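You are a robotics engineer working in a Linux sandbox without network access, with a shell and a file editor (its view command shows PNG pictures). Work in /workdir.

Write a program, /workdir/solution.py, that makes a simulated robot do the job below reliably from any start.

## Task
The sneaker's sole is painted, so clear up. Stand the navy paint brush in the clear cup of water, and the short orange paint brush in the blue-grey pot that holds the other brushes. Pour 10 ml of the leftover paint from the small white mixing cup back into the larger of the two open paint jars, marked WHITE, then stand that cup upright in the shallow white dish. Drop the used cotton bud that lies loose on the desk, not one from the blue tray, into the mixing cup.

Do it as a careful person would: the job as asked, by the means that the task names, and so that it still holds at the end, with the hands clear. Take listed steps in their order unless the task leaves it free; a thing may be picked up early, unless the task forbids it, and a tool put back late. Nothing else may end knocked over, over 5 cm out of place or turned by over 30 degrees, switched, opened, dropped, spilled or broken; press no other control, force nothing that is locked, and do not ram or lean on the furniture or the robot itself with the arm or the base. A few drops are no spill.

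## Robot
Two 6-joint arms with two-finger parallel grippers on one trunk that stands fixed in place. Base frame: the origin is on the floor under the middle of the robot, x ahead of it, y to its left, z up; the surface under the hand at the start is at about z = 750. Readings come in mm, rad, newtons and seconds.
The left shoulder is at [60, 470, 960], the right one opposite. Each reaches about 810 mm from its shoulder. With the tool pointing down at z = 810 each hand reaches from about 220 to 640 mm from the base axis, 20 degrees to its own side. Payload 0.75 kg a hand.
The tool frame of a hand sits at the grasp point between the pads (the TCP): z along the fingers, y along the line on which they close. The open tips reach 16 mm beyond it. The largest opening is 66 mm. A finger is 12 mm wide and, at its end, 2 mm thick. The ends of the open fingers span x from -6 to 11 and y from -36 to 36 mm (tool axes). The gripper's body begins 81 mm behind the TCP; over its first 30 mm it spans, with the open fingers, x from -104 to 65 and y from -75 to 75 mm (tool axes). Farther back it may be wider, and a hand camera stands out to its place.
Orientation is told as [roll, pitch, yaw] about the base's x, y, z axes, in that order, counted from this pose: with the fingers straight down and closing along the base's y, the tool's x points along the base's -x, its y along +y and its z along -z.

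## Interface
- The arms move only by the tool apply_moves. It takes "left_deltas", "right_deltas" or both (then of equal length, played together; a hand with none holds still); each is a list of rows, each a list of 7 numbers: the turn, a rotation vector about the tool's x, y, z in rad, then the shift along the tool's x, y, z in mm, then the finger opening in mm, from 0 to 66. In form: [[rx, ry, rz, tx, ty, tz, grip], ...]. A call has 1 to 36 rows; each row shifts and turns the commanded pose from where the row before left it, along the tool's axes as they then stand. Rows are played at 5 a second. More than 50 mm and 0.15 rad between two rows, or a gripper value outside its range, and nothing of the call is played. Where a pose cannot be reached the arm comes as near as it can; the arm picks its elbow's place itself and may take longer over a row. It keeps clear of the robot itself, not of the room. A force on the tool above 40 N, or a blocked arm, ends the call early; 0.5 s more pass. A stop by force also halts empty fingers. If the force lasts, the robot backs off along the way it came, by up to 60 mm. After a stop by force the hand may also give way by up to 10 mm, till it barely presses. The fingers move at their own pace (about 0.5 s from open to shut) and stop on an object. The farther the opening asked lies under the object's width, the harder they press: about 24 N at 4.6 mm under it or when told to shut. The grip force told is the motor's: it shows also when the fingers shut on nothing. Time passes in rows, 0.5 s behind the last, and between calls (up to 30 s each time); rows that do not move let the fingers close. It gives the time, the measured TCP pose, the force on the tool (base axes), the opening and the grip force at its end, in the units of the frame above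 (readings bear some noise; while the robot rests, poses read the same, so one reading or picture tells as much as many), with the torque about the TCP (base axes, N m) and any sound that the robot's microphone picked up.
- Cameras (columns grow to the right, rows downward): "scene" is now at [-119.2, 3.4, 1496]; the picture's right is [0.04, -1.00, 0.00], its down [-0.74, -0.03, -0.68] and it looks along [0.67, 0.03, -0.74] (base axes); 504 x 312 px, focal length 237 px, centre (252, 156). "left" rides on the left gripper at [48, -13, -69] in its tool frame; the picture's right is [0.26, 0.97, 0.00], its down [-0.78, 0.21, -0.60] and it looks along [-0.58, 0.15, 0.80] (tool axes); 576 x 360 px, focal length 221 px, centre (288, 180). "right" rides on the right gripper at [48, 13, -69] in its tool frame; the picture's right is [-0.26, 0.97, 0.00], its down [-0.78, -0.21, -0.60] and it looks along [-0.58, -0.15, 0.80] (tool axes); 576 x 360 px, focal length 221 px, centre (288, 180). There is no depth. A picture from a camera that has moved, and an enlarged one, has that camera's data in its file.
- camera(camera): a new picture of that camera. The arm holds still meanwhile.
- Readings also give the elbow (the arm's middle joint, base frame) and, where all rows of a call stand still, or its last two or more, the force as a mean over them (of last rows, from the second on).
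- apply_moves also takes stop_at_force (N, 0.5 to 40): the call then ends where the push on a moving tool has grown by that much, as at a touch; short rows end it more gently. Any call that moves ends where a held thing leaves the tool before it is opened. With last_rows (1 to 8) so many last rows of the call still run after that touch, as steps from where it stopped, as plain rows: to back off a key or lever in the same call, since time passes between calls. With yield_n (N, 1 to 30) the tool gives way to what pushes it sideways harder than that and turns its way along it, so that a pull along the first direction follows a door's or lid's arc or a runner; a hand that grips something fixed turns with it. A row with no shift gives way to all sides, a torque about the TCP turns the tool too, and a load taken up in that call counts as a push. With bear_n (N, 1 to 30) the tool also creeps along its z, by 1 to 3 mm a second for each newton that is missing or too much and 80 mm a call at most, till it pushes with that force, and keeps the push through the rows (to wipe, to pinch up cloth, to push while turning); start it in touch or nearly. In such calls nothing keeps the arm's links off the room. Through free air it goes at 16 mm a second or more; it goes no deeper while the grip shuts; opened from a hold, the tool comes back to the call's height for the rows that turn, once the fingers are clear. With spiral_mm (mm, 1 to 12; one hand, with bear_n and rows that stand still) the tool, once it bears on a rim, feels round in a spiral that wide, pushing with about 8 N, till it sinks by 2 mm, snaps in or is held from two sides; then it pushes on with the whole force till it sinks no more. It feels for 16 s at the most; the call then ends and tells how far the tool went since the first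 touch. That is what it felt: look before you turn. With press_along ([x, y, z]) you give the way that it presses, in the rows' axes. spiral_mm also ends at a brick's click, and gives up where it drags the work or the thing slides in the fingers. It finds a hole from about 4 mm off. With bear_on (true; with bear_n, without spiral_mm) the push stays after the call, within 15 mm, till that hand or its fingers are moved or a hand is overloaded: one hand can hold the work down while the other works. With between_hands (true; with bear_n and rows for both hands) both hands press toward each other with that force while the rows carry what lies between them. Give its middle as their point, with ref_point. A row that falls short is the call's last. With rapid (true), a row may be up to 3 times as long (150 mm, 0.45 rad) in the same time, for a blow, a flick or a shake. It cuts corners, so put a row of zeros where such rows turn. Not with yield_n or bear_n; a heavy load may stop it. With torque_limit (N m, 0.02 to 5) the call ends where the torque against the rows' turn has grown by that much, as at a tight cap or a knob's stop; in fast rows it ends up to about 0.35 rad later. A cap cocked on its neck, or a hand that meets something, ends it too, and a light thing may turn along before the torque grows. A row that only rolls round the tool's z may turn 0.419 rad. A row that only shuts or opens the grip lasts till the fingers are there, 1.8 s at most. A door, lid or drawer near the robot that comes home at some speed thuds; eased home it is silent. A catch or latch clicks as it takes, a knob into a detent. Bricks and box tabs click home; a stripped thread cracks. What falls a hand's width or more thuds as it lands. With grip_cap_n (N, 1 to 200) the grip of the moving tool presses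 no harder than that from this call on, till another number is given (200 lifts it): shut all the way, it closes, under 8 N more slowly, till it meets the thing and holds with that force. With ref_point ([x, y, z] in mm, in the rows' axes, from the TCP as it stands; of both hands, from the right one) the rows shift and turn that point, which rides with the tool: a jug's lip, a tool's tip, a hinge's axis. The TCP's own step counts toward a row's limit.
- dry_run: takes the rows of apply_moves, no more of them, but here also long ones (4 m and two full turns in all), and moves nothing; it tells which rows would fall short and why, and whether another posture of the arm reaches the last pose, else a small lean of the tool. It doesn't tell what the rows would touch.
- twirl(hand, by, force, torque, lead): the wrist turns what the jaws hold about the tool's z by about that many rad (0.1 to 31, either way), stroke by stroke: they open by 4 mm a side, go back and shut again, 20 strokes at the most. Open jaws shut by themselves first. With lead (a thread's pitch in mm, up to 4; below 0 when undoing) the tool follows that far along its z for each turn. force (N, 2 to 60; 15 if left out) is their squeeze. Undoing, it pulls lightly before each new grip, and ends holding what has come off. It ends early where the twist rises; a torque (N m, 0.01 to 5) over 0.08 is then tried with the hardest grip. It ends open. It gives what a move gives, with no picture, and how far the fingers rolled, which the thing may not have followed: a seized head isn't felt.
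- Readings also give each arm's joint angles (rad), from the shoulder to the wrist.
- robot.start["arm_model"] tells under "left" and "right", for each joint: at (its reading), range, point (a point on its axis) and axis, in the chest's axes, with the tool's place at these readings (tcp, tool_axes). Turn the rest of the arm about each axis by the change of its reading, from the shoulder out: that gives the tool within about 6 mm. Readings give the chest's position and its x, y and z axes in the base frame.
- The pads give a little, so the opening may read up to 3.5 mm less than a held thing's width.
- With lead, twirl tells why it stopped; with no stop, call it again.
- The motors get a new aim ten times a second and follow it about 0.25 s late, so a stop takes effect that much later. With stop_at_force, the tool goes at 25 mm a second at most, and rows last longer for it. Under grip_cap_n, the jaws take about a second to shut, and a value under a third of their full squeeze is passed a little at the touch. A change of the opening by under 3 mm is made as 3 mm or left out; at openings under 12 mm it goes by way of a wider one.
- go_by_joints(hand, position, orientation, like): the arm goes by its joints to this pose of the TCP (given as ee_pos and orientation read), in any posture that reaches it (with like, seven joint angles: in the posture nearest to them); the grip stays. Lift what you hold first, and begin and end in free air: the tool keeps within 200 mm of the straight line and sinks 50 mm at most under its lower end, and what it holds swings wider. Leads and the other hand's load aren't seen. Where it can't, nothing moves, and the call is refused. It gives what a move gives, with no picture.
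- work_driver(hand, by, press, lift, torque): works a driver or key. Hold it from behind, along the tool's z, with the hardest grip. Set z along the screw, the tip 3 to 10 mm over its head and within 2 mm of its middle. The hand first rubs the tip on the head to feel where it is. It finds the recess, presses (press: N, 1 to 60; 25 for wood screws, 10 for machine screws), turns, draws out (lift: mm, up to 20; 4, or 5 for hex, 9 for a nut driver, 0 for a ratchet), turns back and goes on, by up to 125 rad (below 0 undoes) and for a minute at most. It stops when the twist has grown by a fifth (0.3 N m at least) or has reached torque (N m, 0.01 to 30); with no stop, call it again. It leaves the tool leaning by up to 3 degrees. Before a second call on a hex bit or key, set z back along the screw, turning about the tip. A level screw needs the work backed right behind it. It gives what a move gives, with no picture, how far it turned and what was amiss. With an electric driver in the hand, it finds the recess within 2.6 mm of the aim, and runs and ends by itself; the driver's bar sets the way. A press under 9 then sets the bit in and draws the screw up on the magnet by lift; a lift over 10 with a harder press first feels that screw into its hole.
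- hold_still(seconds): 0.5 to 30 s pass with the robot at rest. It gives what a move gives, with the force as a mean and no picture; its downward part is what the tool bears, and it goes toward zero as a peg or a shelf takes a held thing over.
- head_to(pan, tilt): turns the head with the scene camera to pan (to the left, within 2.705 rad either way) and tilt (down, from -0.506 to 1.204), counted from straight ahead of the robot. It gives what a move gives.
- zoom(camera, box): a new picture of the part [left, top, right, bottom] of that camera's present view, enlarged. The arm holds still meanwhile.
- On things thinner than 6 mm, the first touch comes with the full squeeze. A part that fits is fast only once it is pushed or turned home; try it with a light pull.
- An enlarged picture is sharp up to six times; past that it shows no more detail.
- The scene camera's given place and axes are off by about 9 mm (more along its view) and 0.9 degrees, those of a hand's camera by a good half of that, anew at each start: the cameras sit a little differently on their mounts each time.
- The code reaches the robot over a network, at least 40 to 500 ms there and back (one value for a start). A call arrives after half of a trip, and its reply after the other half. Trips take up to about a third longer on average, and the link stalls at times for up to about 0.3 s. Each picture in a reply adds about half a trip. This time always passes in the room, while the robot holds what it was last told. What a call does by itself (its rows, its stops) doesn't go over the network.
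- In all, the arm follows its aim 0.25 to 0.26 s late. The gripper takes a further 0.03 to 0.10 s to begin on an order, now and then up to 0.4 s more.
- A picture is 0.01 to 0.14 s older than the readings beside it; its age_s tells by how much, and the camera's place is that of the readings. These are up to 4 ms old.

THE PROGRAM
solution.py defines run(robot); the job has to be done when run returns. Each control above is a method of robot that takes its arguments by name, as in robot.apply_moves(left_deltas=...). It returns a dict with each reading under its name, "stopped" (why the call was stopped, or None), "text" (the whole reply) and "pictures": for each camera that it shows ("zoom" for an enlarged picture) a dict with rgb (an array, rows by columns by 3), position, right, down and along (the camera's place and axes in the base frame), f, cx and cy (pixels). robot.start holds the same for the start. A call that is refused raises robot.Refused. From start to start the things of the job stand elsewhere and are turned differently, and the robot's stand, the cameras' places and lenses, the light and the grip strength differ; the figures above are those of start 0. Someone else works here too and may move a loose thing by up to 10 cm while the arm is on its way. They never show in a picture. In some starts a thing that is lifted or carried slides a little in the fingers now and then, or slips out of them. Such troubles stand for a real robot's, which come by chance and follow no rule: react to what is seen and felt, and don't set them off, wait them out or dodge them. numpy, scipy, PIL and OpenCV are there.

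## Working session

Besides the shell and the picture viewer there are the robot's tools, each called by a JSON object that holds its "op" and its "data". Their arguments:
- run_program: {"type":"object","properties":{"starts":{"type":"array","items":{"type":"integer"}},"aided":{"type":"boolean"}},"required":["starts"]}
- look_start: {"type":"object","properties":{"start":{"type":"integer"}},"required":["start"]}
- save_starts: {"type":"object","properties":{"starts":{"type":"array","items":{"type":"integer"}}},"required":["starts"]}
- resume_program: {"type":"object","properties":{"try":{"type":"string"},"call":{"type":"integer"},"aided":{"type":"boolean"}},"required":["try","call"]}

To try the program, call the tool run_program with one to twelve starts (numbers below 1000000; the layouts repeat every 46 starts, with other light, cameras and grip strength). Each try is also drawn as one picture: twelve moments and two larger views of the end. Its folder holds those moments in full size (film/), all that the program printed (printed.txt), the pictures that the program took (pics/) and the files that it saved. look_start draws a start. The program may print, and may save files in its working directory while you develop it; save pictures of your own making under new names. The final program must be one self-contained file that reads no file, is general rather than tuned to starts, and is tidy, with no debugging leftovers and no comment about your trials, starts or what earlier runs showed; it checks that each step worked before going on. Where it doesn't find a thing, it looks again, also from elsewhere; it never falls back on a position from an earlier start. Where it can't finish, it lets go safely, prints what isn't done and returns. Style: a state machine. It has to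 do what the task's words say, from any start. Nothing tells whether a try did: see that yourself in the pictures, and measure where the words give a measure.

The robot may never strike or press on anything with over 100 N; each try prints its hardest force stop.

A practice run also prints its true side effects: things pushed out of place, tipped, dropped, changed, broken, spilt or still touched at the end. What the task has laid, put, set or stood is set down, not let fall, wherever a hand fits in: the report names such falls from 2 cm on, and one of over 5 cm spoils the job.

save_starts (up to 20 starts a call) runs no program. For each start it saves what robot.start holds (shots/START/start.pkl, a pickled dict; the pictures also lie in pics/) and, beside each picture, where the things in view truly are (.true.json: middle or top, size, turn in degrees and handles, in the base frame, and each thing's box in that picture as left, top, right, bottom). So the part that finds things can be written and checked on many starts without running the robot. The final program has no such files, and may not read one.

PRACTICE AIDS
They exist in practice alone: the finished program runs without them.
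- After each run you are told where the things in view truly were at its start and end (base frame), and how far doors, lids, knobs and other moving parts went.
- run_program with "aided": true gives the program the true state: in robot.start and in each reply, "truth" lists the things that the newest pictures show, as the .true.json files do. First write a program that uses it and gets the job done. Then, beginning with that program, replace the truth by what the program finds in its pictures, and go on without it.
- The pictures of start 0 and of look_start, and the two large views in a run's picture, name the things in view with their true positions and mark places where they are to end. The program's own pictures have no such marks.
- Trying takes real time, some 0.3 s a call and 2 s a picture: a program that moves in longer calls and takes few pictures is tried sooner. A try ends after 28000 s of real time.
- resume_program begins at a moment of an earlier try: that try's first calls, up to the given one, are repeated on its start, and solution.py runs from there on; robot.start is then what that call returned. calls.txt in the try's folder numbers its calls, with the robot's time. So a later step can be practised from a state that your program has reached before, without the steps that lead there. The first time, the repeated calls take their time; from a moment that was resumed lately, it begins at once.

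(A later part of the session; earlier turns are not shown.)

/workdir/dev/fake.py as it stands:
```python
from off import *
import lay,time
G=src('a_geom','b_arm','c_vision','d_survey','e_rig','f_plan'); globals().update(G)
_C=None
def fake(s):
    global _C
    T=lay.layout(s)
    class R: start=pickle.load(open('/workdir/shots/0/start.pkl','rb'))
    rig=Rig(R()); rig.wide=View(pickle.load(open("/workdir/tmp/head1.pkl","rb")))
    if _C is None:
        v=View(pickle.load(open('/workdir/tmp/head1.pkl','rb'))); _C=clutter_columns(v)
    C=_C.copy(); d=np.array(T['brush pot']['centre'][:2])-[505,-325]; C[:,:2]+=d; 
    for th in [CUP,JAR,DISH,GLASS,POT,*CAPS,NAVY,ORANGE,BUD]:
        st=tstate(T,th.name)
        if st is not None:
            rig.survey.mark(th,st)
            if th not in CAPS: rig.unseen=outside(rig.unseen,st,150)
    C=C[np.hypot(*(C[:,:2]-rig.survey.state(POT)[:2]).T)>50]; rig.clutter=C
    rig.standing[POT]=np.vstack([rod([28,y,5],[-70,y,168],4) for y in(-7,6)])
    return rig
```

```bash
cd /workdir && ls && wc -l src/*.py && cat src/h_job.py
```

```text
dev
mk
old
pics
py
runs
shots
solution.py
src
start0
tmp
   164 src/a_geom.py
   131 src/b_arm.py
   440 src/c_vision.py
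   205 src/d_survey.py
   408 src/e_rig.py
   212 src/f_plan.py
   108 src/g_gauge.py
   571 src/h_job.py
  2239 total


# ---------------------------------------------------------------------------- the job

DOSE = 10.0              # ml
TILT_PER_ML = 2.2 * DEG  # by which the cup is tipped further for more paint
TRIES = 12               # mishaps after which a chore is given up
LEAST_SCORE = {NAVY: 0.42, ORANGE: 0.42, BUD: 0.75}   # other long edges can pass for a stick


class Job:
    """The state machine: each state is a method that gives the next one."""

    def __init__(self, robot):
        self.robot, self.rig = robot, Rig(robot)
        self.planner = Planner(self.rig)
        self.chores, self.undone = list(CHORES), []
        self.on_desk = [*CAPS, POT, GLASS, NAVY, ORANGE, CUP, JAR, DISH]   # what the head looks for
        self.overview, self.calibrated = None, []
        self.hints = {}              # thing: where it was last, if it has been looked for at all
        self.grasp, self.relaying = None, False
        self.offered = False         # whether a brush that has left the hand may be in its vessel
        self.way_out = None          # a hand and the pose by which it leaves a tight place
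        self.doubtful = []           # vessels that have been found but not yet looked into
        self.refuted = []            # things and places where they were not to be had
        self.sights = {}             # vessel: close pictures of it, posed in its own frame
        self.levels = {}             # vessel: the height of its paint before any is poured
        self.tilts, self.poured = [], False
        self.mishaps = self.relays = 0

    def run(self):
        state = self.wake
        while state:
            try:
                state = state()
            except (Trouble, self.robot.Refused, ValueError) as trouble:   # the last is a fit that broke down
                print(f"trouble: {trouble}")
                if isinstance(trouble, Missing):
                    self.refuted.append((trouble.thing, self.survey.spot(trouble.thing)))
                    self.forget(trouble.thing)
                self.mishaps += 1
                state = self.recover if self.mishaps < 2 * TRIES else self.stop if self.rig.held else None
        for words in self.undone + [chore.words for chore in self.chores]:
            print(f"not done: {words}")

    @property
    def survey(self):
        return self.rig.survey

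    @property
    def chore(self):
        return self.chores[0]

    # -------- finding things

    def wake(self):
        for hand, arm in self.rig.arms.items():
            arm.go_afresh(PARKED[hand])
        self.robot.head_to(pan=0, tilt=0.95)
        self.rig.wide = View(self.robot.camera(camera="scene")["pictures"]["scene"])
        return self.look_over

    def look_over(self):
        """With the arms out of the way, the head finds whatever is not where it was."""
        rig, survey = self.rig, self.survey
        for hand in SIDE:
            rig.park(hand)
        shot, view = rig.head_view(WORK_AREA)
        lost = [thing for thing in self.on_desk if thing not in survey.marks
                or not trace(view, thing, lying_at(survey.state(thing)), 3.0).clear]
        for thing in lost:
            self.forget(thing)
        for pale in (False, True, False):   # what is found corrects the camera's pose for the next round
            for thing in lost:
                if (thing.colour == "white") == pale and thing not in survey.marks:
                    self.locate(view, thing, find(view, thing, WORK_AREA))
            survey.absorb(shot, [view], lost)
        rig.clutter = clutter_columns(view)
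        for thing in survey.marks:
            if isinstance(thing, Round):
                rig.clutter = outside(rig.clutter, survey.state(thing), thing.girth + 12)
        if POT in lost:
            rig.standing[POT] = ANY_BRUSHES
        self.overview = view
        return self.choose

    def forget(self, thing):
        if thing in self.survey.marks:
            self.hints[thing] = [self.survey.state(thing)[:2]]
            del self.survey.marks[thing]

    def locate(self, view, thing, candidates):
        """Marks a thing at the first of these places that shows it clearly and that no other thing takes.

        A place that has been refuted comes last, and after a second time not at all.
        """
        others = [(self.survey.spot(other), other.girth) for other in self.survey.marks if isinstance(other, Round)]

        def refusals(state):
            return sum(other is thing and np.linalg.norm(state[:2] - spot[:2]) < 25 for other, spot in self.refuted)

        for score, state in sorted(candidates, key=lambda candidate: refusals(candidate[1])):
            free = refusals(state) < 2 and all(np.linalg.norm(state[:2] - spot[:2]) > girth for spot, girth in others)
            if free and score > LEAST_SCORE.get(thing, -1) and trace(view, thing, lying_at(state), 4.0).clear:
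                self.survey.mark(thing, state)
                if thing not in CAPS:
                    self.rig.unseen = outside(self.rig.unseen, state, 150)
                if thing in (GLASS, CUP, JAR, DISH) and thing not in self.doubtful:
                    self.doubtful.append(thing)
                return True
        return False

    def calibrate(self, hand):
        spots = sorted((self.survey.spot(thing, 30) for thing in self.survey.marks),
                       key=lambda spot: np.linalg.norm(spot[:2] - [380, 150 * SIDE[hand]]))
        if len(spots) < 4:
            raise Trouble("the head makes out too little on the desk")
        first = self.mishaps % min(3, len(spots) - 3)   # each new attempt looks elsewhere
        self.rig.calibrate(hand, np.mean(spots[first:first + 4], 0))
        self.calibrated.append(hand)
        return self.look_over

    def examine(self, vessel):
        """Looks into a vessel from three sides, with the arm that will work there, and measures the cup's paint."""
        rig, views = self.rig, []
        hand = nearer_hand(self.survey.spot(POT if vessel is GLASS else JAR) if {POT, JAR} <= set(self.survey.marks)
                           else self.survey.spot(vessel))
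        rig.arms[hand].grip = OPEN
        for turn, distance in ((0, 190), (-55, 140), (55, 140)):
            spot = self.survey.spot(vessel, vessel.height - 10)
            rig.travel(hand, rig.viewpoint(hand, spot, turn * DEG, 15 * DEG, distance + 0.5 * (vessel.height - 45)))
            try:
                views.append(self.survey.around(vessel, rig.close_up(hand, vessel)[1]))
            except Missing:
                continue
        if not views:
            raise Missing(vessel)
        self.sights[vessel] = views
        if vessel is CUP and not self.tilts:
            self.levels[CUP] = paint_height(views, CUP)
        return self.choose

    def search(self, thing):
        """Looks for a thing with the hands' cameras, all over the desk if need be.

        Where it is suspected they look from three sides, since the desk's glare may hide it from one.
        """
        rig, last = self.rig, self.hints.setdefault(thing, [])

        def closer(places):
            return [(middle[:2], 70, turn) for middle in places for turn in (0, 60, -60)]

        suspects = find(rig.mask_things(self.overview), thing, WORK_AREA)[:3]
        sweep = sorted(np.column_stack(combinations((280, 420, 560), range(-450, 451, 150))),
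                       key=lambda middle: np.linalg.norm(middle - (last or [WORK_AREA.middle])[0]))
        looks = closer([state for score, state in suspects if thing is not BUD or score > 0.65] + last)
        looks += [(middle, 115, 0) for middle in sweep]
        while looks:
            middle, half, turn = looks.pop(0)
            spot, area = np.r_[middle, DESK], Area(middle, (half, half))
            hand, turn = nearer_hand(spot), turn + (0, 20, -20)[self.mishaps % 3]
            rig.arms[hand].grip = OPEN
            try:
                pose = rig.viewpoint(hand, spot, turn * DEG, -10 * DEG, 165 + half)
            except Trouble:
                continue
            rig.travel(hand, pose)
            view = rig.mask_things(rig.look(hand, detail=area.corners(0))[-1 if thing is BUD else 0])
            candidates = find(view, thing, area)
            if self.locate(view, thing, candidates):
                return self.choose
            if half > 100 and thing is BUD:
                looks = closer([state for _, state in candidates[:1]]) + looks
        if thing is BUD and self.chore.thing is not BUD:
            return self.choose
        self.refuted.clear()
        self.mishaps += TRIES // 3 + 1
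        raise Trouble(f"the {thing.name} is nowhere to be seen")

    def sticks_in(self, hand, vessel, thing, end):
        """Looks into a vessel, from several sides if need be; gives balls round the sticks of this kind in it."""
        rig = self.rig
        rig.arms[hand].grip = OPEN
        for turn, tilt in ((0, 0), (60, -15), (-60, -15), (30, 15)):
            spot = self.survey.spot(vessel, vessel.height)
            rig.travel(hand, rig.viewpoint(hand, spot, turn * DEG, tilt * DEG, 100 + 1.3 * vessel.height))
            whole, close = rig.close_up(hand, vessel, 2.2)
            desk = whole.desk_colour(Area(spot, (150, 150)))
            sticks = leaning_sticks(self.survey.around(vessel, close), desk, vessel, thing, end)
            found = [balls for clarity, balls in sticks if clarity > 0.45]
            if found:
                return np.vstack(found)
        return NO_LOAD

    def inspect_pot(self):
        self.rig.standing[POT] = self.sticks_in(nearer_hand(self.survey.spot(POT)), POT, OTHER_BRUSH, -1)
        return self.choose

    # -------- choosing and picking up

    def choose(self):
        rig = self.rig
        if not self.chores:
            return None
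        if self.mishaps >= TRIES:
            return self.lay_down if rig.held else self.give_up
        for hand in SIDE:
            if hand not in self.calibrated:
                return partial(self.calibrate, hand)
        while self.doubtful and not rig.held:
            vessel = self.doubtful.pop()
            if vessel in self.survey.marks:
                return partial(self.examine, vessel)
        chore = self.chore
        pouring = chore.thing is CUP and not self.poured
        if self.offered and not rig.held and chore.vessel in self.survey.marks:
            return self.verify_stick
        for thing in [chore.vessel] + [JAR] * pouring + [chore.thing] * (not rig.held):
            if thing not in self.survey.marks:
                return self.lay_down if rig.held else partial(self.search, thing)
        if POT in self.survey.marks and rig.standing[POT] is ANY_BRUSHES:
            if not rig.held:
                return self.inspect_pot
            if chore.vessel is POT:
                return self.lay_down
        if rig.held:
            return self.delivery()
        if BUD not in self.hints:
            return partial(self.search, BUD)
        if pouring and CUP not in self.levels:
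            return partial(self.examine, CUP)
        if chore.thing is NAVY and BUD in self.survey.marks:
            self.planner.reserve(CHORES[-1])
        cost, self.grasp = self.planner.best_grasp(chore, True, pouring)
        self.relaying = False
        if cost > 14 + 10 * self.relays:
            least, grasp = self.planner.best_grasp(chore)
            if cost - least > 10 and self.relays < 2:
                self.grasp, self.relaying = grasp, True
        if self.grasp is None:
            raise Missing(chore.thing, "cannot be taken")
        return self.pick

    def delivery(self):
        if self.relaying:
            return self.lay_down
        if isinstance(self.chore.thing, Stick):
            return self.insert
        return self.stand_cup if self.poured else self.pour

    def pick(self):
        rig, thing, grasp = self.rig, self.chore.thing, self.grasp
        hand, arm = grasp.hand, rig.arms[grasp.hand]

        def taking(height):
            return shifted(lying_at(self.survey.state(thing)) @ grasp.tool, height * UP)

        arm.grip, planned = OPEN, taking(APPROACH)
        rig.travel(hand, planned, within=3)
        rig.look(hand, thing)
        if gap(planned, taking(APPROACH))[0] > 10:
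            self.mishaps += 1
            return self.choose
        self.way_out = hand, taking(APPROACH + 15)
        arm.set_grip(grasp.opening)
        rig.slide(hand, taking(22), within=2.5)
        if isinstance(thing, Stick):
            rig.slide(hand, taking(7), 6)
            arm.touch_down()
            if abs(grasp.tool[2, 1]) > 0.1:   # the lower finger of a banked hand rises as it closes
                arm.set_grip(grasp.opening - 12)
                arm.touch_down()
            arm.pinch()
        else:
            rig.slide(hand, taking(1), 6, within=2.5)
            arm.set_grip(0, grip_cap_n=10)
        rig.held[hand] = thing, grasp.hold
        tucked = PLATFORM_EDGE + 18 - place(lying_at(self.survey.state(thing)), hull(thing))[:, 0].min()
        self.forget(thing)
        if thing in self.on_desk:
            self.on_desk.remove(thing)
        if tucked > 0:
            self.way_out = hand, shifted(self.way_out[1], tucked * AHEAD)
            rig.slide(hand, shifted(rig.tool(hand), 14 * UP), 6)
            rig.slide(hand, shifted(rig.tool(hand), tucked * AHEAD), 6)
        self.leave()
        self.check_hold(rig.picture(hand)[1])
        return self.delivery()

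    def leave(self):
        if self.way_out:
            (hand, pose), self.way_out = self.way_out, None
            self.rig.slide(hand, pose, 9)

    def check_hold(self, view, head=None):
        """Makes sure that the thing is in the hand, and finds how it sits there; tells how far its foot has shifted.

        For a stick that takes the head's picture as well.
        """
        rig, hand = self.rig, self.grasp.hand
        (thing, hold), width = rig.held[hand], rig.arms[hand].width
        views = [view.posed(self.survey.mount(hand))]
        views[0].clear = np.ones_like(view.clear)
        if thing is not CUP:
            rig.mask_fingers(hand, views[0], width)
        if head:
            views.append(head.posed(np.linalg.inv(rig.tool(hand)) @ head.pose))
        clarity, found = fit_hold(views, thing, hold)
        if width < (40 if thing is CUP else 1.5):
            self.let_go(OPEN)
            raise Trouble(f"the {thing.name} is not in the hand")
        foot = np.zeros(3) if thing is CUP else thing.axis(self.grasp.end * thing.length / 2)
        shift = np.linalg.norm(place(found, foot) - place(hold, foot))
        watched = head and views[1].sees(place(found, thing.outline()[0])).mean() > 0.4
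        if clarity < 0.4 or not (thing is CUP or watched and shift > 7):
            return 0.0
        rig.held[hand] = thing, found
        return shift

    def let_go(self, opening):
        """Opens the fingers; the thing counts as lying on the desk till it is seen in its vessel."""
        hand = self.grasp.hand
        thing = self.rig.held.pop(hand)[0]
        if thing is not BUD:
            self.on_desk.append(thing)
        self.rig.arms[hand].set_grip(opening)

    # -------- delivering sticks

    def watch(self, vessel, thing):
        """The head's picture of a vessel and of the stick over it; the vessel must not be gone."""
        spot = self.survey.spot(vessel)
        view = self.rig.head_view(Area(spot, (60, 60)), vessel.height + 0.7 * thing.length)[1]
        seen = trace(view, vessel, lying_at(self.survey.state(vessel)), 5.0)
        if seen.shown > 0.4 and seen.quality < 0.55:
            raise Trouble(f"the {vessel.name} does not show where it was")
        return view

    def insert(self):
        rig, chore, hand = self.rig, self.chore, self.grasp.hand
        self.offered = chore.thing is not BUD
        for _ in range(4):
            hold = rig.held[hand][1]
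            poses = self.planner.insertion(hand, chore, hold, self.grasp.end)[1]
            if poses is None:
                return self.lay_down
            over, low = poses
            rig.travel(hand, over, within=4)
            if not self.check_hold(rig.look(hand)[0], self.watch(chore.vessel, chore.thing)):
                break
        else:
            raise Trouble(f"the {chore.thing.name} keeps shifting in the fingers")
        self.way_out = hand, over
        rig.slide(hand, low, 8, within=4)
        self.watch(chore.vessel, chore.thing)
        self.let_go(AJAR + 8)
        rig.arms[hand].rest(1.0)
        self.way_out = hand, shifted(low, -55 * low[:3, 2])
        self.leave()
        if chore.thing is NAVY:
            top = heading(bearing(-(low @ hold)[:3, 0]))
            rig.standing[GLASS] = rod(5 * UP - 23 * top, 171 * UP + 87 * top, 12)
        return self.verify_stick

    def verify_stick(self):
        rig, chore = self.rig, self.chore
        found = self.sticks_in(self.grasp.hand, chore.vessel, chore.thing, self.grasp.end)
        self.offered = False
        if not len(found):
            raise Trouble(f"the {chore.thing.name} does not show in the {chore.vessel.name}")
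        self.forget(chore.thing)
        rig.standing[chore.vessel] = np.vstack([found, rig.standing[POT]]) if chore.vessel is POT else found
        return self.next_chore

    # -------- pouring

    def approach(self, vessel, plan):
        """Brings the cup to where its hand sees the vessel over the lip; gives the direction and that pose."""
        rig, hand = self.rig, self.grasp.hand
        way = plan(hand, rig.held[hand][1])[1]
        if way is None:
            raise Trouble(f"the cup cannot be brought to the {vessel.name}")
        yaw, ready = way
        self.leave()
        rig.travel(hand, upright(ready) @ np.linalg.inv(rig.held[hand][1]))
        self.way_out = hand, rig.tool(hand)
        self.check_hold(rig.picture(hand)[1])
        self.carry([ready], 12, 4)
        return yaw, ready, self.look_past_cup(vessel)

    def look_past_cup(self, vessel):
        whole, close = self.rig.close_up(self.grasp.hand, vessel, 4.0)
        self.check_hold(whole)
        self.rig.mask_hand(self.grasp.hand, close)
        return self.survey.around(vessel, close)

    def jar_level(self, ready):
        """The paint's height in the jar; where the cup hides it, a further tilt lets the camera see past the lip."""
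        for tilt in (8 * DEG, 16 * DEG):
            view = self.look_past_cup(JAR)
            try:
                return paint_height([view], JAR)
            except Trouble:
                self.carry([turned(ready, tilt * ready[:3, 1], place(ready, LIP))], 10, 4)
        return paint_height([self.look_past_cup(JAR)], JAR)

    def carry(self, cups, step, within=None, slack=0.25 * DEG):
        """Moves the held cup through these poses."""
        rig, hand = self.rig, self.grasp.hand
        tools = [rig.tool(hand), *(np.array(cups) @ np.linalg.inv(rig.held[hand][1]))]
        path = [q for start, end in itertools.pairwise(tools) for q in rig.straight(hand, start, end)]
        rig.arms[hand].follow(paced(hand, path, step), slack)
        if within:
            rig.arms[hand].settle(path[-1], within)

    def cup_tilt(self):
        hand = self.grasp.hand
        return np.arccos((self.rig.tool(hand) @ self.rig.held[hand][1])[2, 2])

    def pour(self):
        """Tips the cup over the jar to a tilt at which just the rest should stay in it, and measures the dose."""
        rig, hand = self.rig, self.grasp.hand
        if not self.tilts:
            self.tilts.append(dosing_tilt(self.levels[CUP]))
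        wanted = self.tilts[-1]
        yaw, ready, view = self.approach(JAR, self.planner.pour)
        if JAR not in self.levels:
            self.levels[JAR] = paint_height([view, *self.sights.get(JAR, [])], JAR)

        def arc(tilt, back=0.0):
            return tipped(JAR, self.survey.spot(JAR), yaw, tilt, back)

        tilts = np.linspace(READY, wanted - 1.5 * DEG, 9)
        self.carry([arc(tilts[0], 30), arc(tilts[2], 20)], 12, 3)
        self.look_past_cup(JAR)
        self.carry([arc(tilts[2])], 8, 3)
        self.carry([arc(tilt) for tilt in tilts[3:]], 10)
        for _ in range(3):
            self.check_hold(rig.picture(hand)[1])
            if self.cup_tilt() > wanted - 0.7 * DEG:
                break
            self.carry([arc(wanted)], 10, slack=0.6 * DEG)
        rig.arms[hand].rest(5)
        self.carry([arc(tilt) for tilt in tilts[-2:2:-1]], 14)
        rig.arms[hand].rest(5)   # for the last drop on the lip
        self.carry([*map(arc, tilts[2::-1]), ready], 14, 4)
        level = self.jar_level(ready)
        dose = JAR.volume(self.levels[JAR], level)
        if dose < 0.93 * DOSE and level < JAR.height - 4 and wanted < self.tilts[0] + 7 * DEG:
            self.tilts.append(wanted + TILT_PER_ML * min(DOSE - dose, 2.5))
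            return self.pour
        print(f"by its level the jar has got {dose:.1f} ml")
        if abs(dose - DOSE) > 0.2 * DOSE:
            self.undone.append(f"pour just {DOSE:.0f} ml of paint back")
        self.poured, self.mishaps = True, 0
        self.leave()
        return self.stand_cup

    def stand_cup(self):
        rig, hand = self.rig, self.grasp.hand
        yaw = self.approach(DISH, self.planner.setting)[0]
        spot = self.survey.spot(DISH)
        self.carry([frame(rot_z(yaw), spot + 50 * UP)], 12, 3)
        self.way_out = hand, rig.tool(hand)
        self.check_hold(rig.picture(hand)[1])
        self.carry([frame(rot_z(yaw), spot + 20 * UP)], 8, 2)
        toe = place(np.linalg.inv(rig.held[hand][1]), finger_corners(52, 1))[:, 2].min()
        self.carry([frame(rot_z(yaw), spot + max(DISH.bore[0][0] - 0.5, DISH.height + 5 - toe) * UP)], 4)
        self.let_go(59)
        rig.slide(hand, shifted(rig.tool(hand), 12 * UP), 6)
        rig.arms[hand].grip = OPEN
        self.survey.mark(CUP_IN_DISH, self.survey.state(DISH))
        self.way_out = hand, shifted(rig.tool(hand), 45 * UP)
        self.leave()
        return self.verify_cup

    def verify_cup(self):
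        """Sees, from several sides if need be, that the cup stands in the dish."""
        rig, hand, survey = self.rig, self.grasp.hand, self.survey
        spot, floor = survey.spot(DISH), DISH.bore[0][0]
        for turn in (0, 60, -60):
            rig.travel(hand, rig.viewpoint(hand, spot + 40 * UP, turn * DEG, 3 * DEG, 150))
            view = rig.look(hand, detail=spot + hull(CUP_IN_DISH) * [1.3, 1.3, 1.1])[1]
            cup = trace(view, CUP_IN_DISH, lying_at(survey.state(DISH)), 8.0)
            view.hide(survey.spot(CUP_IN_DISH, floor) + hull(CUP), 1)
            if cup.clear and trace(view, DISH, lying_at(survey.state(DISH)), 5.0).clear:
                break
        else:
            del survey.marks[CUP_IN_DISH]
            raise Trouble("the cup does not show in the dish")
        del survey.marks[DISH]
        self.on_desk[self.on_desk.index(DISH)] = CUP_IN_DISH
        return self.next_chore

    # -------- going on

    def lay_down(self):
        """Lays the thing on a free place of the desk, from where it is easier to take."""
        rig, hand = self.rig, self.grasp.hand
        thing, hold = rig.held[hand]
        state = self.planner.laying(self.grasp, self.chore, hold)[1]
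        if state is None:
            raise Trouble(f"there is no place to lay the {thing.name} down")
        low = lying_at(state) @ np.linalg.inv(hold)
        rig.travel(hand, shifted(low, APPROACH * UP), within=4)
        rig.look(hand)
        self.way_out = hand, shifted(low, (APPROACH + 15) * UP)
        rig.slide(hand, shifted(low, 12 * UP), 8, within=3)
        rig.slide(hand, shifted(low, (thing is not CUP) * 2 * UP), 4)
        self.let_go(self.grasp.opening)
        self.survey.mark(thing, state)
        self.relays, self.offered = self.relays + 1, False
        self.leave()
        if thing in (NAVY, ORANGE):   # in full view it shows best which way round it lies
            self.forget(thing)
        return self.look_over

    def stop(self):
        """Lowers what is still in the hand as far as there is room, lets go of it and draws back."""
        rig, hand = self.rig, self.grasp.hand
        start, obstacles, load = rig.tool(hand), rig.obstacles(), rig.load(hand)
        low = start
        while rig.clearance(hand, rig.joints(hand, low), obstacles, load=load) > 5 \
                and (place(low, load[:, :3])[:, 2] - load[:, 3]).min() > DESK + 3:
            low = shifted(low, -4 * UP)
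        try:
            rig.slide(hand, low, 8)
        finally:
            self.let_go(self.grasp.opening)
        rig.slide(hand, start)

    def next_chore(self):
        thing = self.chores.pop(0).thing
        if thing in self.on_desk and thing not in self.survey.marks:
            self.on_desk.remove(thing)
        self.rig.shunned.clear()
        self.mishaps, self.relays, self.offered = 0, 0, False
        return self.look_over

    def give_up(self):
        self.undone.append(self.chore.words)
        if self.chore.thing is CUP:   # the bud must not end in paint that is still to go back
            self.undone.append(self.chores.pop().words)
        return self.next_chore

    def recover(self):
        """Gets clear, sees whether the thing is still in the hand, and takes stock of the desk."""
        rig = self.rig
        rig.shunned += [rig.tool(hand) for hand in SIDE if not rig.is_parked(hand)]
        for hand, arm in rig.arms.items():
            if arm.grip == 0 and hand not in rig.held:
                arm.set_grip(self.grasp.opening)
        self.leave()
        for hand in list(rig.held):
            self.check_hold(rig.picture(hand)[1])
        if self.chores and self.chore.thing is BUD:
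            self.forget(BUD)
        return self.look_over


def dosing_tilt(level):
    """The tilt at which nearly the dose has run out of a cup that was filled to this height."""
    return (74.9 + 1.8 * (21 - level)) * DEG


def nearer_hand(spot):
    return "left" if spot[1] > 0 else "right"


def run(robot):
    Job(robot).run()
```

```bash
cd /workdir && cat src/f_plan.py && cat src/g_gauge.py && cat tmp/b1.py
```

```text
# ---------------------------------------------------------------------------- planning

@dataclass(frozen=True)
class Chore:
    """A thing and the vessel that it goes into."""
    words: str
    thing: object
    vessel: Round
    ends: tuple = (1,)     # the end of a stick that may go down: 1 its head, -1 its tail
    grips: tuple = ()      # from that end to where the fingers take it, the best first
    hover: float = 0.0     # from that end to the vessel's floor as they let go
    lean: float = 0.0


CHORES = [
    Chore("stand the navy brush in the cup of water", NAVY, GLASS, (1,), (135,), 4, 24 * DEG),
    Chore("stand the orange brush in the brush pot", ORANGE, POT, (-1,), (113,), 7, 16 * DEG),
    Chore("pour 10 ml of paint back and stand the mixing cup in the dish", CUP, DISH),
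    Chore("drop the cotton bud into the mixing cup", BUD, CUP_IN_DISH, (1, -1), (47, 58), 20, 20 * DEG),
]
AJAR = 24.0        # the opening round a stick
APPROACH = 45.0    # the height above a grasp from which the thing gets a last look
READY = 35 * DEG   # a tilt of the cup at which no paint runs out
LIP = np.array([CUP.radius, 0, CUP.height])


@dataclass
class Grasp:
    hand: str
    tool: np.ndarray    # where the fingers close, in the frame of the lying thing
    hold: np.ndarray    # the thing's pose in the tool frame from then on
    end: int
    opening: float


def stick_grasps(chore, grips):
    """Costs, tool poses, holds, lower ends and openings of the grasps with the fingertips on the desk.

    The fingers point to the stick's lower end or, turned `about`, away from it.  As they close they
    turn it by `skew`, though they may ride up on it if the hand is tilted, or tipped sideways by `bank`.
    """
    skews = np.arange(-70, 71, 10) if chore.thing is BUD else np.array([-15, 0, 15])
    end, grip, about, tilt, skew, bank = combinations(
        chore.ends, grips, (0, 180), np.r_[-30:41:10, 45, 50], skews, (-10, 0, 10))
    costs = np.abs(np.abs(tilt) - 15) / 40 + (skew / 35) ** 2 + (bank / 5) ** 2 + about / 360 \
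        + ((np.abs(tilt) > 10) + 2 * (bank != 0)) * np.maximum(np.abs(skew) - 15, 0) / 1.5 + 3 * (tilt > 45) \
        + (np.abs(grip - grips[0]) / 6).clip(0, 2)
    yaw, tilt, skew, bank = (180 * (end < 0) + about) * DEG, tilt * DEG, skew * DEG, bank * DEG
    spot = np.outer(end * (chore.thing.length / 2 - grip), AHEAD)
    toe = np.outer(1.4 + 6.9 * np.sign(tilt), AHEAD) + TIP[2] * UP
    tools = frame(rot_z(yaw + skew) @ rot(np.outer(bank, AHEAD)) @ tool_axes(0, tilt), spot, toe)
    return costs, tools, np.linalg.inv(frame(tool_axes(yaw, tilt), spot, toe)), end, AJAR + 10 * np.abs(np.tan(skew))


def cup_grasps():
    """The same for the cup, taken on both sides of its rim; in a hold its x is where the fingers point."""
    tilt, yaw, end, opening = combinations(np.array([28, 36, 44, 52]) * DEG, COMPASS, [1], [OPEN])
    return (((tilt / DEG - 32) / 20) ** 2, frame(tool_axes(yaw, tilt), CUP.height * UP),
            np.linalg.inv(frame(tool_axes(0, tilt), CUP.height * UP)), end, opening)


def leaning(thing, end, foot, azimuth, lean, roll=0.0):
    """The pose(s) of a stick that stands on one end at `foot`, its top toward `azimuth`."""
    return frame(rot_z(azimuth) @ rot_y(lean) @ rot_z(roll) @ rot_y(end * np.pi / 2), foot,
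                 thing.axis(end * thing.length / 2))


def tipped(vessel, spot, yaw, tilt, back=0.0):
    """The pose(s) of the cup with its lip just over a vessel, or `back` from it, tilted toward `yaw`."""
    above = np.clip(25 * np.tan(np.clip(85 * DEG - tilt, 0, 1.4)) + 8, 12, 56)
    lip = spot + np.multiply.outer(vessel.height + above, UP) - (3 + back) * heading(yaw)
    return frame(rot_z(yaw) @ rot_y(tilt), lip, LIP)


def upright(cup):
    """The pose(s) of a tilted cup when set upright about its rim."""
    rim = cup[..., :3, 3] + CUP.height * cup[..., :3, 2]
    return frame(rot_z(bearing(cup[..., :3, 1]) - np.pi / 2), rim, CUP.height * UP)


class Planner:
    """Chooses grasps and the poses in which to deliver a thing; each choice comes with its cost."""

    def __init__(self, rig):
        self.rig = rig
        self.reserved = NO_LOAD   # balls where an arm will have to be for the bud

    def reserve(self, chore):
        """Notes the room that an arm needs to pick this chore's thing up."""
        rig, grasp = self.rig, self.best_grasp(chore)[1]
        if grasp:
            tool = lying_at(rig.survey.state(chore.thing)) @ grasp.tool
            postures = [rig.joints(grasp.hand, shifted(tool, up * UP)) for up in (0, APPROACH)]
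            self.reserved = np.vstack([rig.balls(grasp.hand, q, OPEN)[1] for q in postures])

    def best_grasp(self, chore, whole=False, pouring=False):
        return min((self.grasp(hand, chore, whole, pouring) for hand in SIDE), key=lambda plan: plan[0])

    def grasp(self, hand, chore, whole, pouring):
        """The easiest grasp; for the `whole` chore if so told, else just to pick the thing up."""
        rig, thing, onward = self.rig, chore.thing, {}
        if isinstance(thing, Stick):
            grips = chore.grips if whole or thing is BUD else thing.length * np.array([0.5, 0.3, 0.7])
            costs, tools, holds, ends, openings = stick_grasps(chore, grips)
        else:
            costs, tools, holds, ends, openings = cup_grasps()
        lying, obstacles = lying_at(rig.survey.state(thing)), rig.obstacles([thing])
        poses, room = lying @ tools, min(4.0, distance_to(body(thing, lying), obstacles) - 1)

        def surcharge(index, path):
            cost = max(rig.crowding(hand, path[:1], obstacles, openings[index]),
                       rig.crowding(hand, path[1:], obstacles, OPEN))
            if isinstance(thing, Stick):   # it is not to push anything aside as the fingers turn it
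                swept = [body(thing, pose) for pose in between(lying, poses[index] @ holds[index], (0.5, 1))]
                cost += max(0.0, room - distance_to(np.vstack(swept), obstacles))
            key = tuple(ends[index] * holds[index, :3, 0].round(2) + 0.0)
            if whole and cost < np.inf and key not in onward:
                if isinstance(thing, Stick):
                    onward[key] = self.insertion(hand, chore, holds[index], ends[index])[0]
                else:
                    onward[key] = self.setting(hand, holds[index])[0] + (pouring and self.pour(hand, holds[index])[0])
            return cost + onward.get(key, 0)

        cost, index = rig.easiest(hand, costs, np.stack([poses, shifted(poses, APPROACH * UP)], 1), surcharge)
        return cost, None if index is None else Grasp(hand, tools[index], holds[index], ends[index], openings[index])

    def insertion(self, hand, chore, hold, end):
        """Tool poses with a stick's lower end just over the vessel, and just over its floor."""
        rig, vessel = self.rig, chore.vessel
        (floor, narrow), (rim, wide) = vessel.bore[0], vessel.bore[-1]
        spot, others = rig.survey.spot(vessel), rig.standing.get(vessel, NO_LOAD)
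        azimuth, lean, aside = combinations(COMPASS, chore.lean + np.array([-12, -6, 0, 6]) * DEG,
                                            (0, -20, 20) if len(others) else (0,))
        slope = np.tan(lean)[:, None]
        rising = heading(azimuth) * slope + UP
        foot = floor * UP + aside[:, None] * heading(azimuth + np.pi / 2) \
            - heading(azimuth) * (slope * (rim - floor) - wide + narrow) / 2
        shaft = foot + np.linspace(0, 1.5 * (rim - floor), 16)[:, None, None] * rising
        free = (vessel.inner_radius(shaft[:11, :, 2]) - np.linalg.norm(shaft[:11, :, :2], axis=2)).min(0)
        for *middle, radius in others:
            free = np.minimum(free, np.linalg.norm(shaft - middle, axis=2).min(0) - radius)
        costs = np.where(free > 6, np.abs(lean - chore.lean) / (15 * DEG) + 3 * np.clip(1 - free / 14, 0, 1), np.inf)
        if chore.thing is NAVY:   # its long handle is not to hang over later work
            handle = np.stack([spot + out * heading(azimuth) + up * UP for out, up in ((45, 110), (85, 170))])
            for thing in {POT, CUP, JAR, BUD} & set(rig.survey.marks):
                apart = np.linalg.norm((rig.survey.spot(thing) - handle[1])[:, :2], axis=1)
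                costs += 6 * np.clip(1 - apart / 200, 0, 1) ** 2
            apart = np.linalg.norm(handle[:, :, None] - self.reserved[:, :3], axis=3) - self.reserved[:, 3]
            costs += 10 * np.clip(1 - apart.min((0, 2), initial=50) / 50, 0, 1.2) ** 2
        way, roll = combinations(np.flatnonzero(costs < np.inf), COMPASS)
        low = leaning(chore.thing, end, spot + (foot + chore.hover * rising)[way], azimuth[way], lean[way], roll) \
            @ np.linalg.inv(hold)
        poses = np.stack([shifted(low, (rim + 25 - floor - chore.hover) * rising[way]), low], 1)
        obstacles, opening = rig.obstacles([chore.thing]), spot + vessel.outline()[0]
        along = end * (chore.thing.length / 2 - np.linspace(0, 0.8 * chore.grips[0], 8))
        lower_part = place(hold, chore.thing.axis(along))

        def surcharge(index, path):
            watched = np.vstack([opening[::4], place(poses[index, 0], lower_part)])
            return rig.crowding(hand, path[::-1], obstacles, AJAR + 8) + 6 * rig.hiding(hand, path[0], watched)

        cost, index = rig.easiest(hand, costs[way] + 1.5 * (1 + low[:, 2, 2]), poses, surcharge)
        return cost, None if index is None else poses[index]

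    def facing(self, hand, hold, vessel, working):
        """How the cup gets to a vessel most easily: the direction, and the pose from which it has a last look.

        `working` holds the cup's poses at the vessel, each for all directions.
        """
        rig, spot = self.rig, self.rig.survey.spot(vessel)
        around, others = rig.obstacles([CUP, DISH] if vessel is DISH else [CUP]), rig.obstacles([CUP, vessel])
        way, higher = combinations(range(len(COMPASS)), (0.0, 30.0, 60.0))
        back = 42 + vessel.radius + 1.2 * higher[:, None]
        ready = tipped(vessel, spot + np.outer(higher, UP), COMPASS[way], READY, back)
        cups = np.stack([upright(ready), ready, *(poses[way] for poses in working)], 1)

        def surcharge(_, path):
            return max(rig.crowding(hand, path, around, 52), rig.crowding(hand, path, others, 52, body(CUP, hold)))

        tools = cups @ np.linalg.inv(hold)
        far = np.linalg.norm(rig.joints(hand, tools[:, 0]) - rig.arms[hand].q, axis=1) * (hand in rig.held)
        cost, index = rig.easiest(hand, higher / 40 + far / 4, tools, surcharge)
        return cost, None if index is None else (COMPASS[way[index]], ready[index])

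    def pour(self, hand, hold):
        spot = self.rig.survey.spot(JAR)
        return self.facing(hand, hold, JAR, [tipped(JAR, spot, COMPASS, tilt) for tilt in (READY, 60 * DEG, 82 * DEG)])

    def setting(self, hand, hold):
        spot = self.rig.survey.spot(DISH)
        return self.facing(hand, hold, DISH, [frame(rot_z(COMPASS), spot + up * UP) for up in (50, DISH.bore[0][0])])

    def laying(self, grasp, chore, hold):
        """Where on the desk to lay a thing down, handy for the arm that is nearer to its vessel."""
        rig, thing, hand = self.rig, chore.thing, grasp.hand
        goal = rig.survey.spot(chore.vessel)
        base = min(map(shoulder, SIDE), key=lambda point: np.linalg.norm(point - goal))
        states = np.column_stack(combinations(np.arange(290, 450, 30), np.arange(-350, 351, 35), COMPASS))
        lying = lying_at(states)
        outward = (lying[:, :3, 3] - base) * [1, 1, 0]
        costs = 3 * (1 - grasp.end * (unit(outward) * lying[:, :3, 0]).sum(1)) * isinstance(thing, Stick) \
            + np.abs(np.linalg.norm(outward, axis=1) - 470) / 50
        obstacles, low = rig.obstacles([thing]), lying @ np.linalg.inv(hold)

        def surcharge(index, path):
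            room = distance_to(body(thing, lying[index]), obstacles)
            return np.inf if room < 15 else (50 - room) / 8 + rig.crowding(hand, path, obstacles, grasp.opening)

        cost, index = rig.easiest(hand, costs, np.stack([shifted(low, APPROACH * UP), low], 1), surcharge)
        return cost, None if index is None else states[index]


# ---------------------------------------------------------------------------- close measurements

def contour(thing, eye):
    """Points on the edges that a stick or the cup shows to an eye, and the edges' directions; all in its own frame."""
    if isinstance(thing, Stick):
        along = np.linspace(thing.tail + 1, thing.neck - 1, 50)
        across = unit(np.cross(AHEAD, eye - thing.axis(0)))
        side, ends = across * thing.widths(along)[:, None] / 2, thing.axis([thing.tail, thing.neck]).repeat(6, 0)
        return (np.vstack([thing.axis(along) + side, thing.axis(along) - side, ends]),
                np.repeat([AHEAD, across], [2 * len(along), len(ends)], 0))
    foot, taper = 21.1, 0.13
    graze = np.arccos((foot + taper * eye[2]) / np.hypot(*eye[:2]))
    circle, near = heading(np.arange(48) * np.pi / 24), heading(bearing(eye) + np.linspace(-0.9, 0.9, 24) * graze)
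    sides = np.repeat(heading(bearing(eye) + np.array([graze, -graze])), 16, 0)
    heights = np.tile(np.linspace(3, 42, 16), 2)[:, None]
    return (np.vstack([thing.bore[-1][1] * circle + thing.height * UP, thing.girth * circle + thing.height * UP,
                       foot * near, (foot + taper * heights) * sides + heights * UP]),
            np.vstack([np.cross(UP, np.vstack([circle, circle, near])), taper * sides + UP]))


def fit_hold(views, thing, hold):
    """How clearly pictures that are posed in the tool frame show a held thing, and at which pose."""
    contours = [contour(thing, place(np.linalg.inv(hold), view.pose[:3, 3])) for view in views]
    contours = [place(hold, np.stack([own, own + 0.2 * tangents])) for own, tangents in contours]
    scale, spread = np.r_[[1.5 * DEG] * 3, 1, 1, 1], np.array([2, 4, 2, 5, 2, 5])

    def evidence(changes, fields):
        """The votes of the edges and their weights, which are less where an edge points at the camera."""
        axes, votes, weights = rot(changes[:, :3] * scale[:3]).transpose(0, 2, 1), [], []
        for view, points, field in zip(views, contours, fields):
            (pixels, ahead), (depth, _) = view.project(points[:, None] @ axes + changes[:, None, 3:])
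            seen = sample(view.clear, pixels, order=0, mode="constant") * (depth > 15)
            votes.append(edge_votes(field, pixels, ahead))
            weights.append(seen * np.minimum(1, np.linalg.norm(ahead - pixels, axis=-1) * depth / view.f / 0.17))
        return np.hstack(votes), np.hstack(weights)

    def score(changes, fields):
        votes, weights = evidence(changes, fields)
        surprise = np.log1p((changes / spread) ** 2) @ [3, 1, 3, 1, 3, 1]
        return ((votes - 0.15) * weights).mean(1) - 0.012 * surprise

    edges = [edge_field(view.log, 0.06) * view.clear for view in views]
    fields = [[blurred(field, blur) for field in edges] for blur in (3, 2, 1)]
    trials = np.column_stack(combinations(0, np.arange(-24, 25, 2), 0, np.arange(-12, 13, 3), 0, np.arange(-12, 13, 3)))
    change = best_climb(score, trials * 1.0, fields, (1.0, 0.5, 0.15), 3)[1]
    votes, weights = evidence(change[None], fields[-1])
    return (votes * weights).sum() / (weights.sum() + 3), frame(rot(change[:3] * scale[:3]), change[3:]) @ hold


def leaning_sticks(view, desk, vessel, thing, end):
    """How clearly a picture that is posed in a vessel's frame shows sticks of this kind which lean in it
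    with that end down, and the balls round each; best first."""
    (floor, narrow), (rim, wide) = vessel.bore[0], vessel.bore[-1]
    top, across, share = combinations(np.arange(0, 360, 3) * DEG, np.arange(-80, 81, 8) * DEG, (1.0, 0.6))
    feet = (floor + 2) * UP - (share * (narrow - 3))[:, None] * heading(top + across)
    ways = unit(rim * UP + (wide - thing.level) * heading(top) - feet)
    along = np.linspace(thing.tail, thing.neck, 30)
    points = feet[:, None] + (thing.length / 2 - end * along)[:, None] * ways[:, None]
    pixels, depth = view.project(points)
    scale, ahead = view.f / depth, view.project(points + ways[:, None])[0] - pixels + 1e-9
    image = cv2.GaussianBlur(view.channel(thing.colour), (0, 0), thing.thick / 8 * np.median(scale))
    side = unit(ahead)[..., ::-1] * [1, -1] * ((thing.widths(along) / 2 + 2) * scale)[..., None]
    ridge = sample(image, pixels) - np.maximum(sample(image, pixels + side), sample(image, pixels - side))
    votes = np.tanh(ridge.clip(0) / clear_contrast(thing))
    votes *= HAS_COLOUR[thing.colour](*(sample(view.log[..., k], pixels) - desk[k] for k in range(3)))
    seen = view.sees(points) & (points[..., 2] > 0.55 * rim) & through_opening(view, points, rim * UP, wide - 2)
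    weights = seen * np.linalg.norm(ahead, axis=-1) / scale
    scores, found = (votes * weights).sum(1) / (weights.sum(1) + 2) - 0.15 * (1 - share), []
    for index in np.argsort(-scores)[:300]:
        if all(np.linalg.norm(pixels[index, 15] - pixels[other, 15]) > 9 * scale[index, 15] for other in found):
            found.append(index)
    return [(scores[index], rod(feet[index], feet[index] + thing.length * ways[index], 5)) for index in found[:3]]


def through_opening(view, points, middle, radius):
    """Whether the camera sees these points above a round opening, or through it."""
    sight = view.pose[:3, 3] - points
    at_rim = points + sight * (middle[2] - points[..., 2:]) / sight[..., 2:]
    return (points[..., 2] > middle[2]) | (np.linalg.norm(at_rim - middle, axis=-1) < radius)


def paint_height(views, vessel):
    """The height at which the paint meets a vessel's wall, from pictures that are posed in the vessel's frame."""
    (rim, wide), around = vessel.bore[-1], heading(np.arange(120) * 3 * DEG)
    heights, scores = np.arange(vessel.bore[0][0] - 8, rim - 3, 0.1), 0
    weights = [1.01 - unit(view.pose[:3, 3] - rim * UP)[2] ** 2 for view in views]   # from above, heights look alike
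    for view, weight in zip(views, weights):
        gray = cv2.GaussianBlur(view.log.mean(2), (0, 0), 0.7)

        def slope(points, reach):
            """By how much the picture gets brighter toward the middle, for each mm."""
            inner, outer = (sample(gray, view.project(points + way * around)[0]) for way in (-reach, reach))
            return (inner - outer) / (2 * reach) * view.sees(points)

        x, y, less = combinations(np.arange(-5, 5.1, 0.2), np.arange(-5, 5.1, 0.2), (0.1, 0.35))
        middles = np.column_stack([x, y, np.full(len(x), rim)])
        openings = middles[:, None] + (wide - less)[:, None, None] * around
        middle = middles[np.tanh(slope(openings, 0.2) / 0.1).sum(1).argmin()]
        wider, aside = (column[:, None, None, None] for column in combinations((-0.3, 0, 0.3), (-0.4, 0, 0.4)))
        points = middle + aside * unit(np.cross(UP, view.pose[:3, 3])) + np.outer(heights - rim, UP)[:, None] \
            + (vessel.inner_radius(heights)[:, None, None] + wider) * around
        sharp = np.tanh((slope(points, 0.2) - slope(points, 1.0)) / 0.1)   # a shadow's edge is soft
        scores += weight * (sharp * through_opening(view, points, middle, wide - 0.7)).mean(2).max(0)
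    ledge = np.abs(np.gradient(vessel.inner_radius(heights), heights)) > 1   # shows an edge wherever the paint stands
    scores = gaussian_filter1d(scores / sum(weights), 1.5) / (1 + binary_dilation(ledge, iterations=8))
    if scores.max() < 0.1:
        raise Trouble(f"the paint's edge in the {vessel.name} does not show")
    return heights[scores.argmax()]
from fake import *
import fake as F
from multiprocessing import Pool
def d(g): return 't%.0f b%.0f s%.0f'%(-np.degrees(np.arcsin(g.tool[2,0])),np.degrees(np.arcsin(g.tool[2,1])),np.degrees(np.arccos(abs(unit(g.tool[:2,1])[1]))))+' g%.0f o%.0f'%(abs(g.tool[0,3]),g.opening)
def scene(s):
    rig=fake(s); P=Planner(rig); S=rig.survey
    if BUD not in S.marks: return None
    P.reserve(CHORES[-1]); ch=CHORES[0]
    S.mark(NAVY,np.array([330,-250,0.])); c,g=P.best_grasp(ch,True)
    if g is None: return None
    tool=P.insertion(g.hand,ch,g.hold,g.end)[1][1]; up=-g.end*(tool@g.hold)[:3,0]; az=np.arctan2(up[1],up[0]); rig.standing[GLASS]=rod(-25*heading(az)+5*UP,87*heading(az)+171*UP,5)
    for t in NAVY,ORANGE,CUP: del S.marks[t]
    S.mark(CUP_IN_DISH,S.state(DISH)); del S.marks[DISH]
    return rig,P,S
def one(s):
    o=scene(s); out=[]
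    if o is None: return out
    rig,P,S=o; b0=S.state(BUD).copy(); rg=np.random.default_rng(s); ch=CHORES[-1]
    for k in range(200):
        st=b0+np.r_[rg.uniform(50,100)*heading(rg.uniform(0,6.28))[:2],rg.uniform(-.5,.5)]
        S.mark(BUD,st); B=body(BUD,lying_at(st)); gapg=np.hypot(*(B[:,:2]-S.state(GLASS)[:2]).T).min()-34
        if distance_to(B,rig.obstacles([BUD,GLASS]))<5 or gapg<8 or gapg>35: continue
        t0=time.time(); c,g=P.best_grasp(ch,False)
        out.append((s,st,gapg,np.degrees(bearing(st-S.state(GLASS))),c,d(g) if g else 'NONE',g.hand[0] if g else '',time.time()-t0))
        if len(out)==3: break
    return out
if __name__=='__main__':
    R=sum(Pool(2).map(one,range(0,30)),[])
    for s,st,gp,be,c,dd,h,t in R:
        if c>float(sys.argv[1]): print(s,st.round(1),'gap %.0f bearing %.0f cost %.1f'%(gp,be,c),h,dd,'%.1fs'%t)
    sk=np.array([99 if x[5]=='NONE' else int(x[5].split()[2][1:]) for x in R])
    print(len(R),'none',(sk==99).sum(),'skew>=60',((sk>=60)&(sk<99)).sum(),'40-50',((sk>=40)&(sk<60)).sum(),'time',np.mean([x[-1] for x in R]))
```

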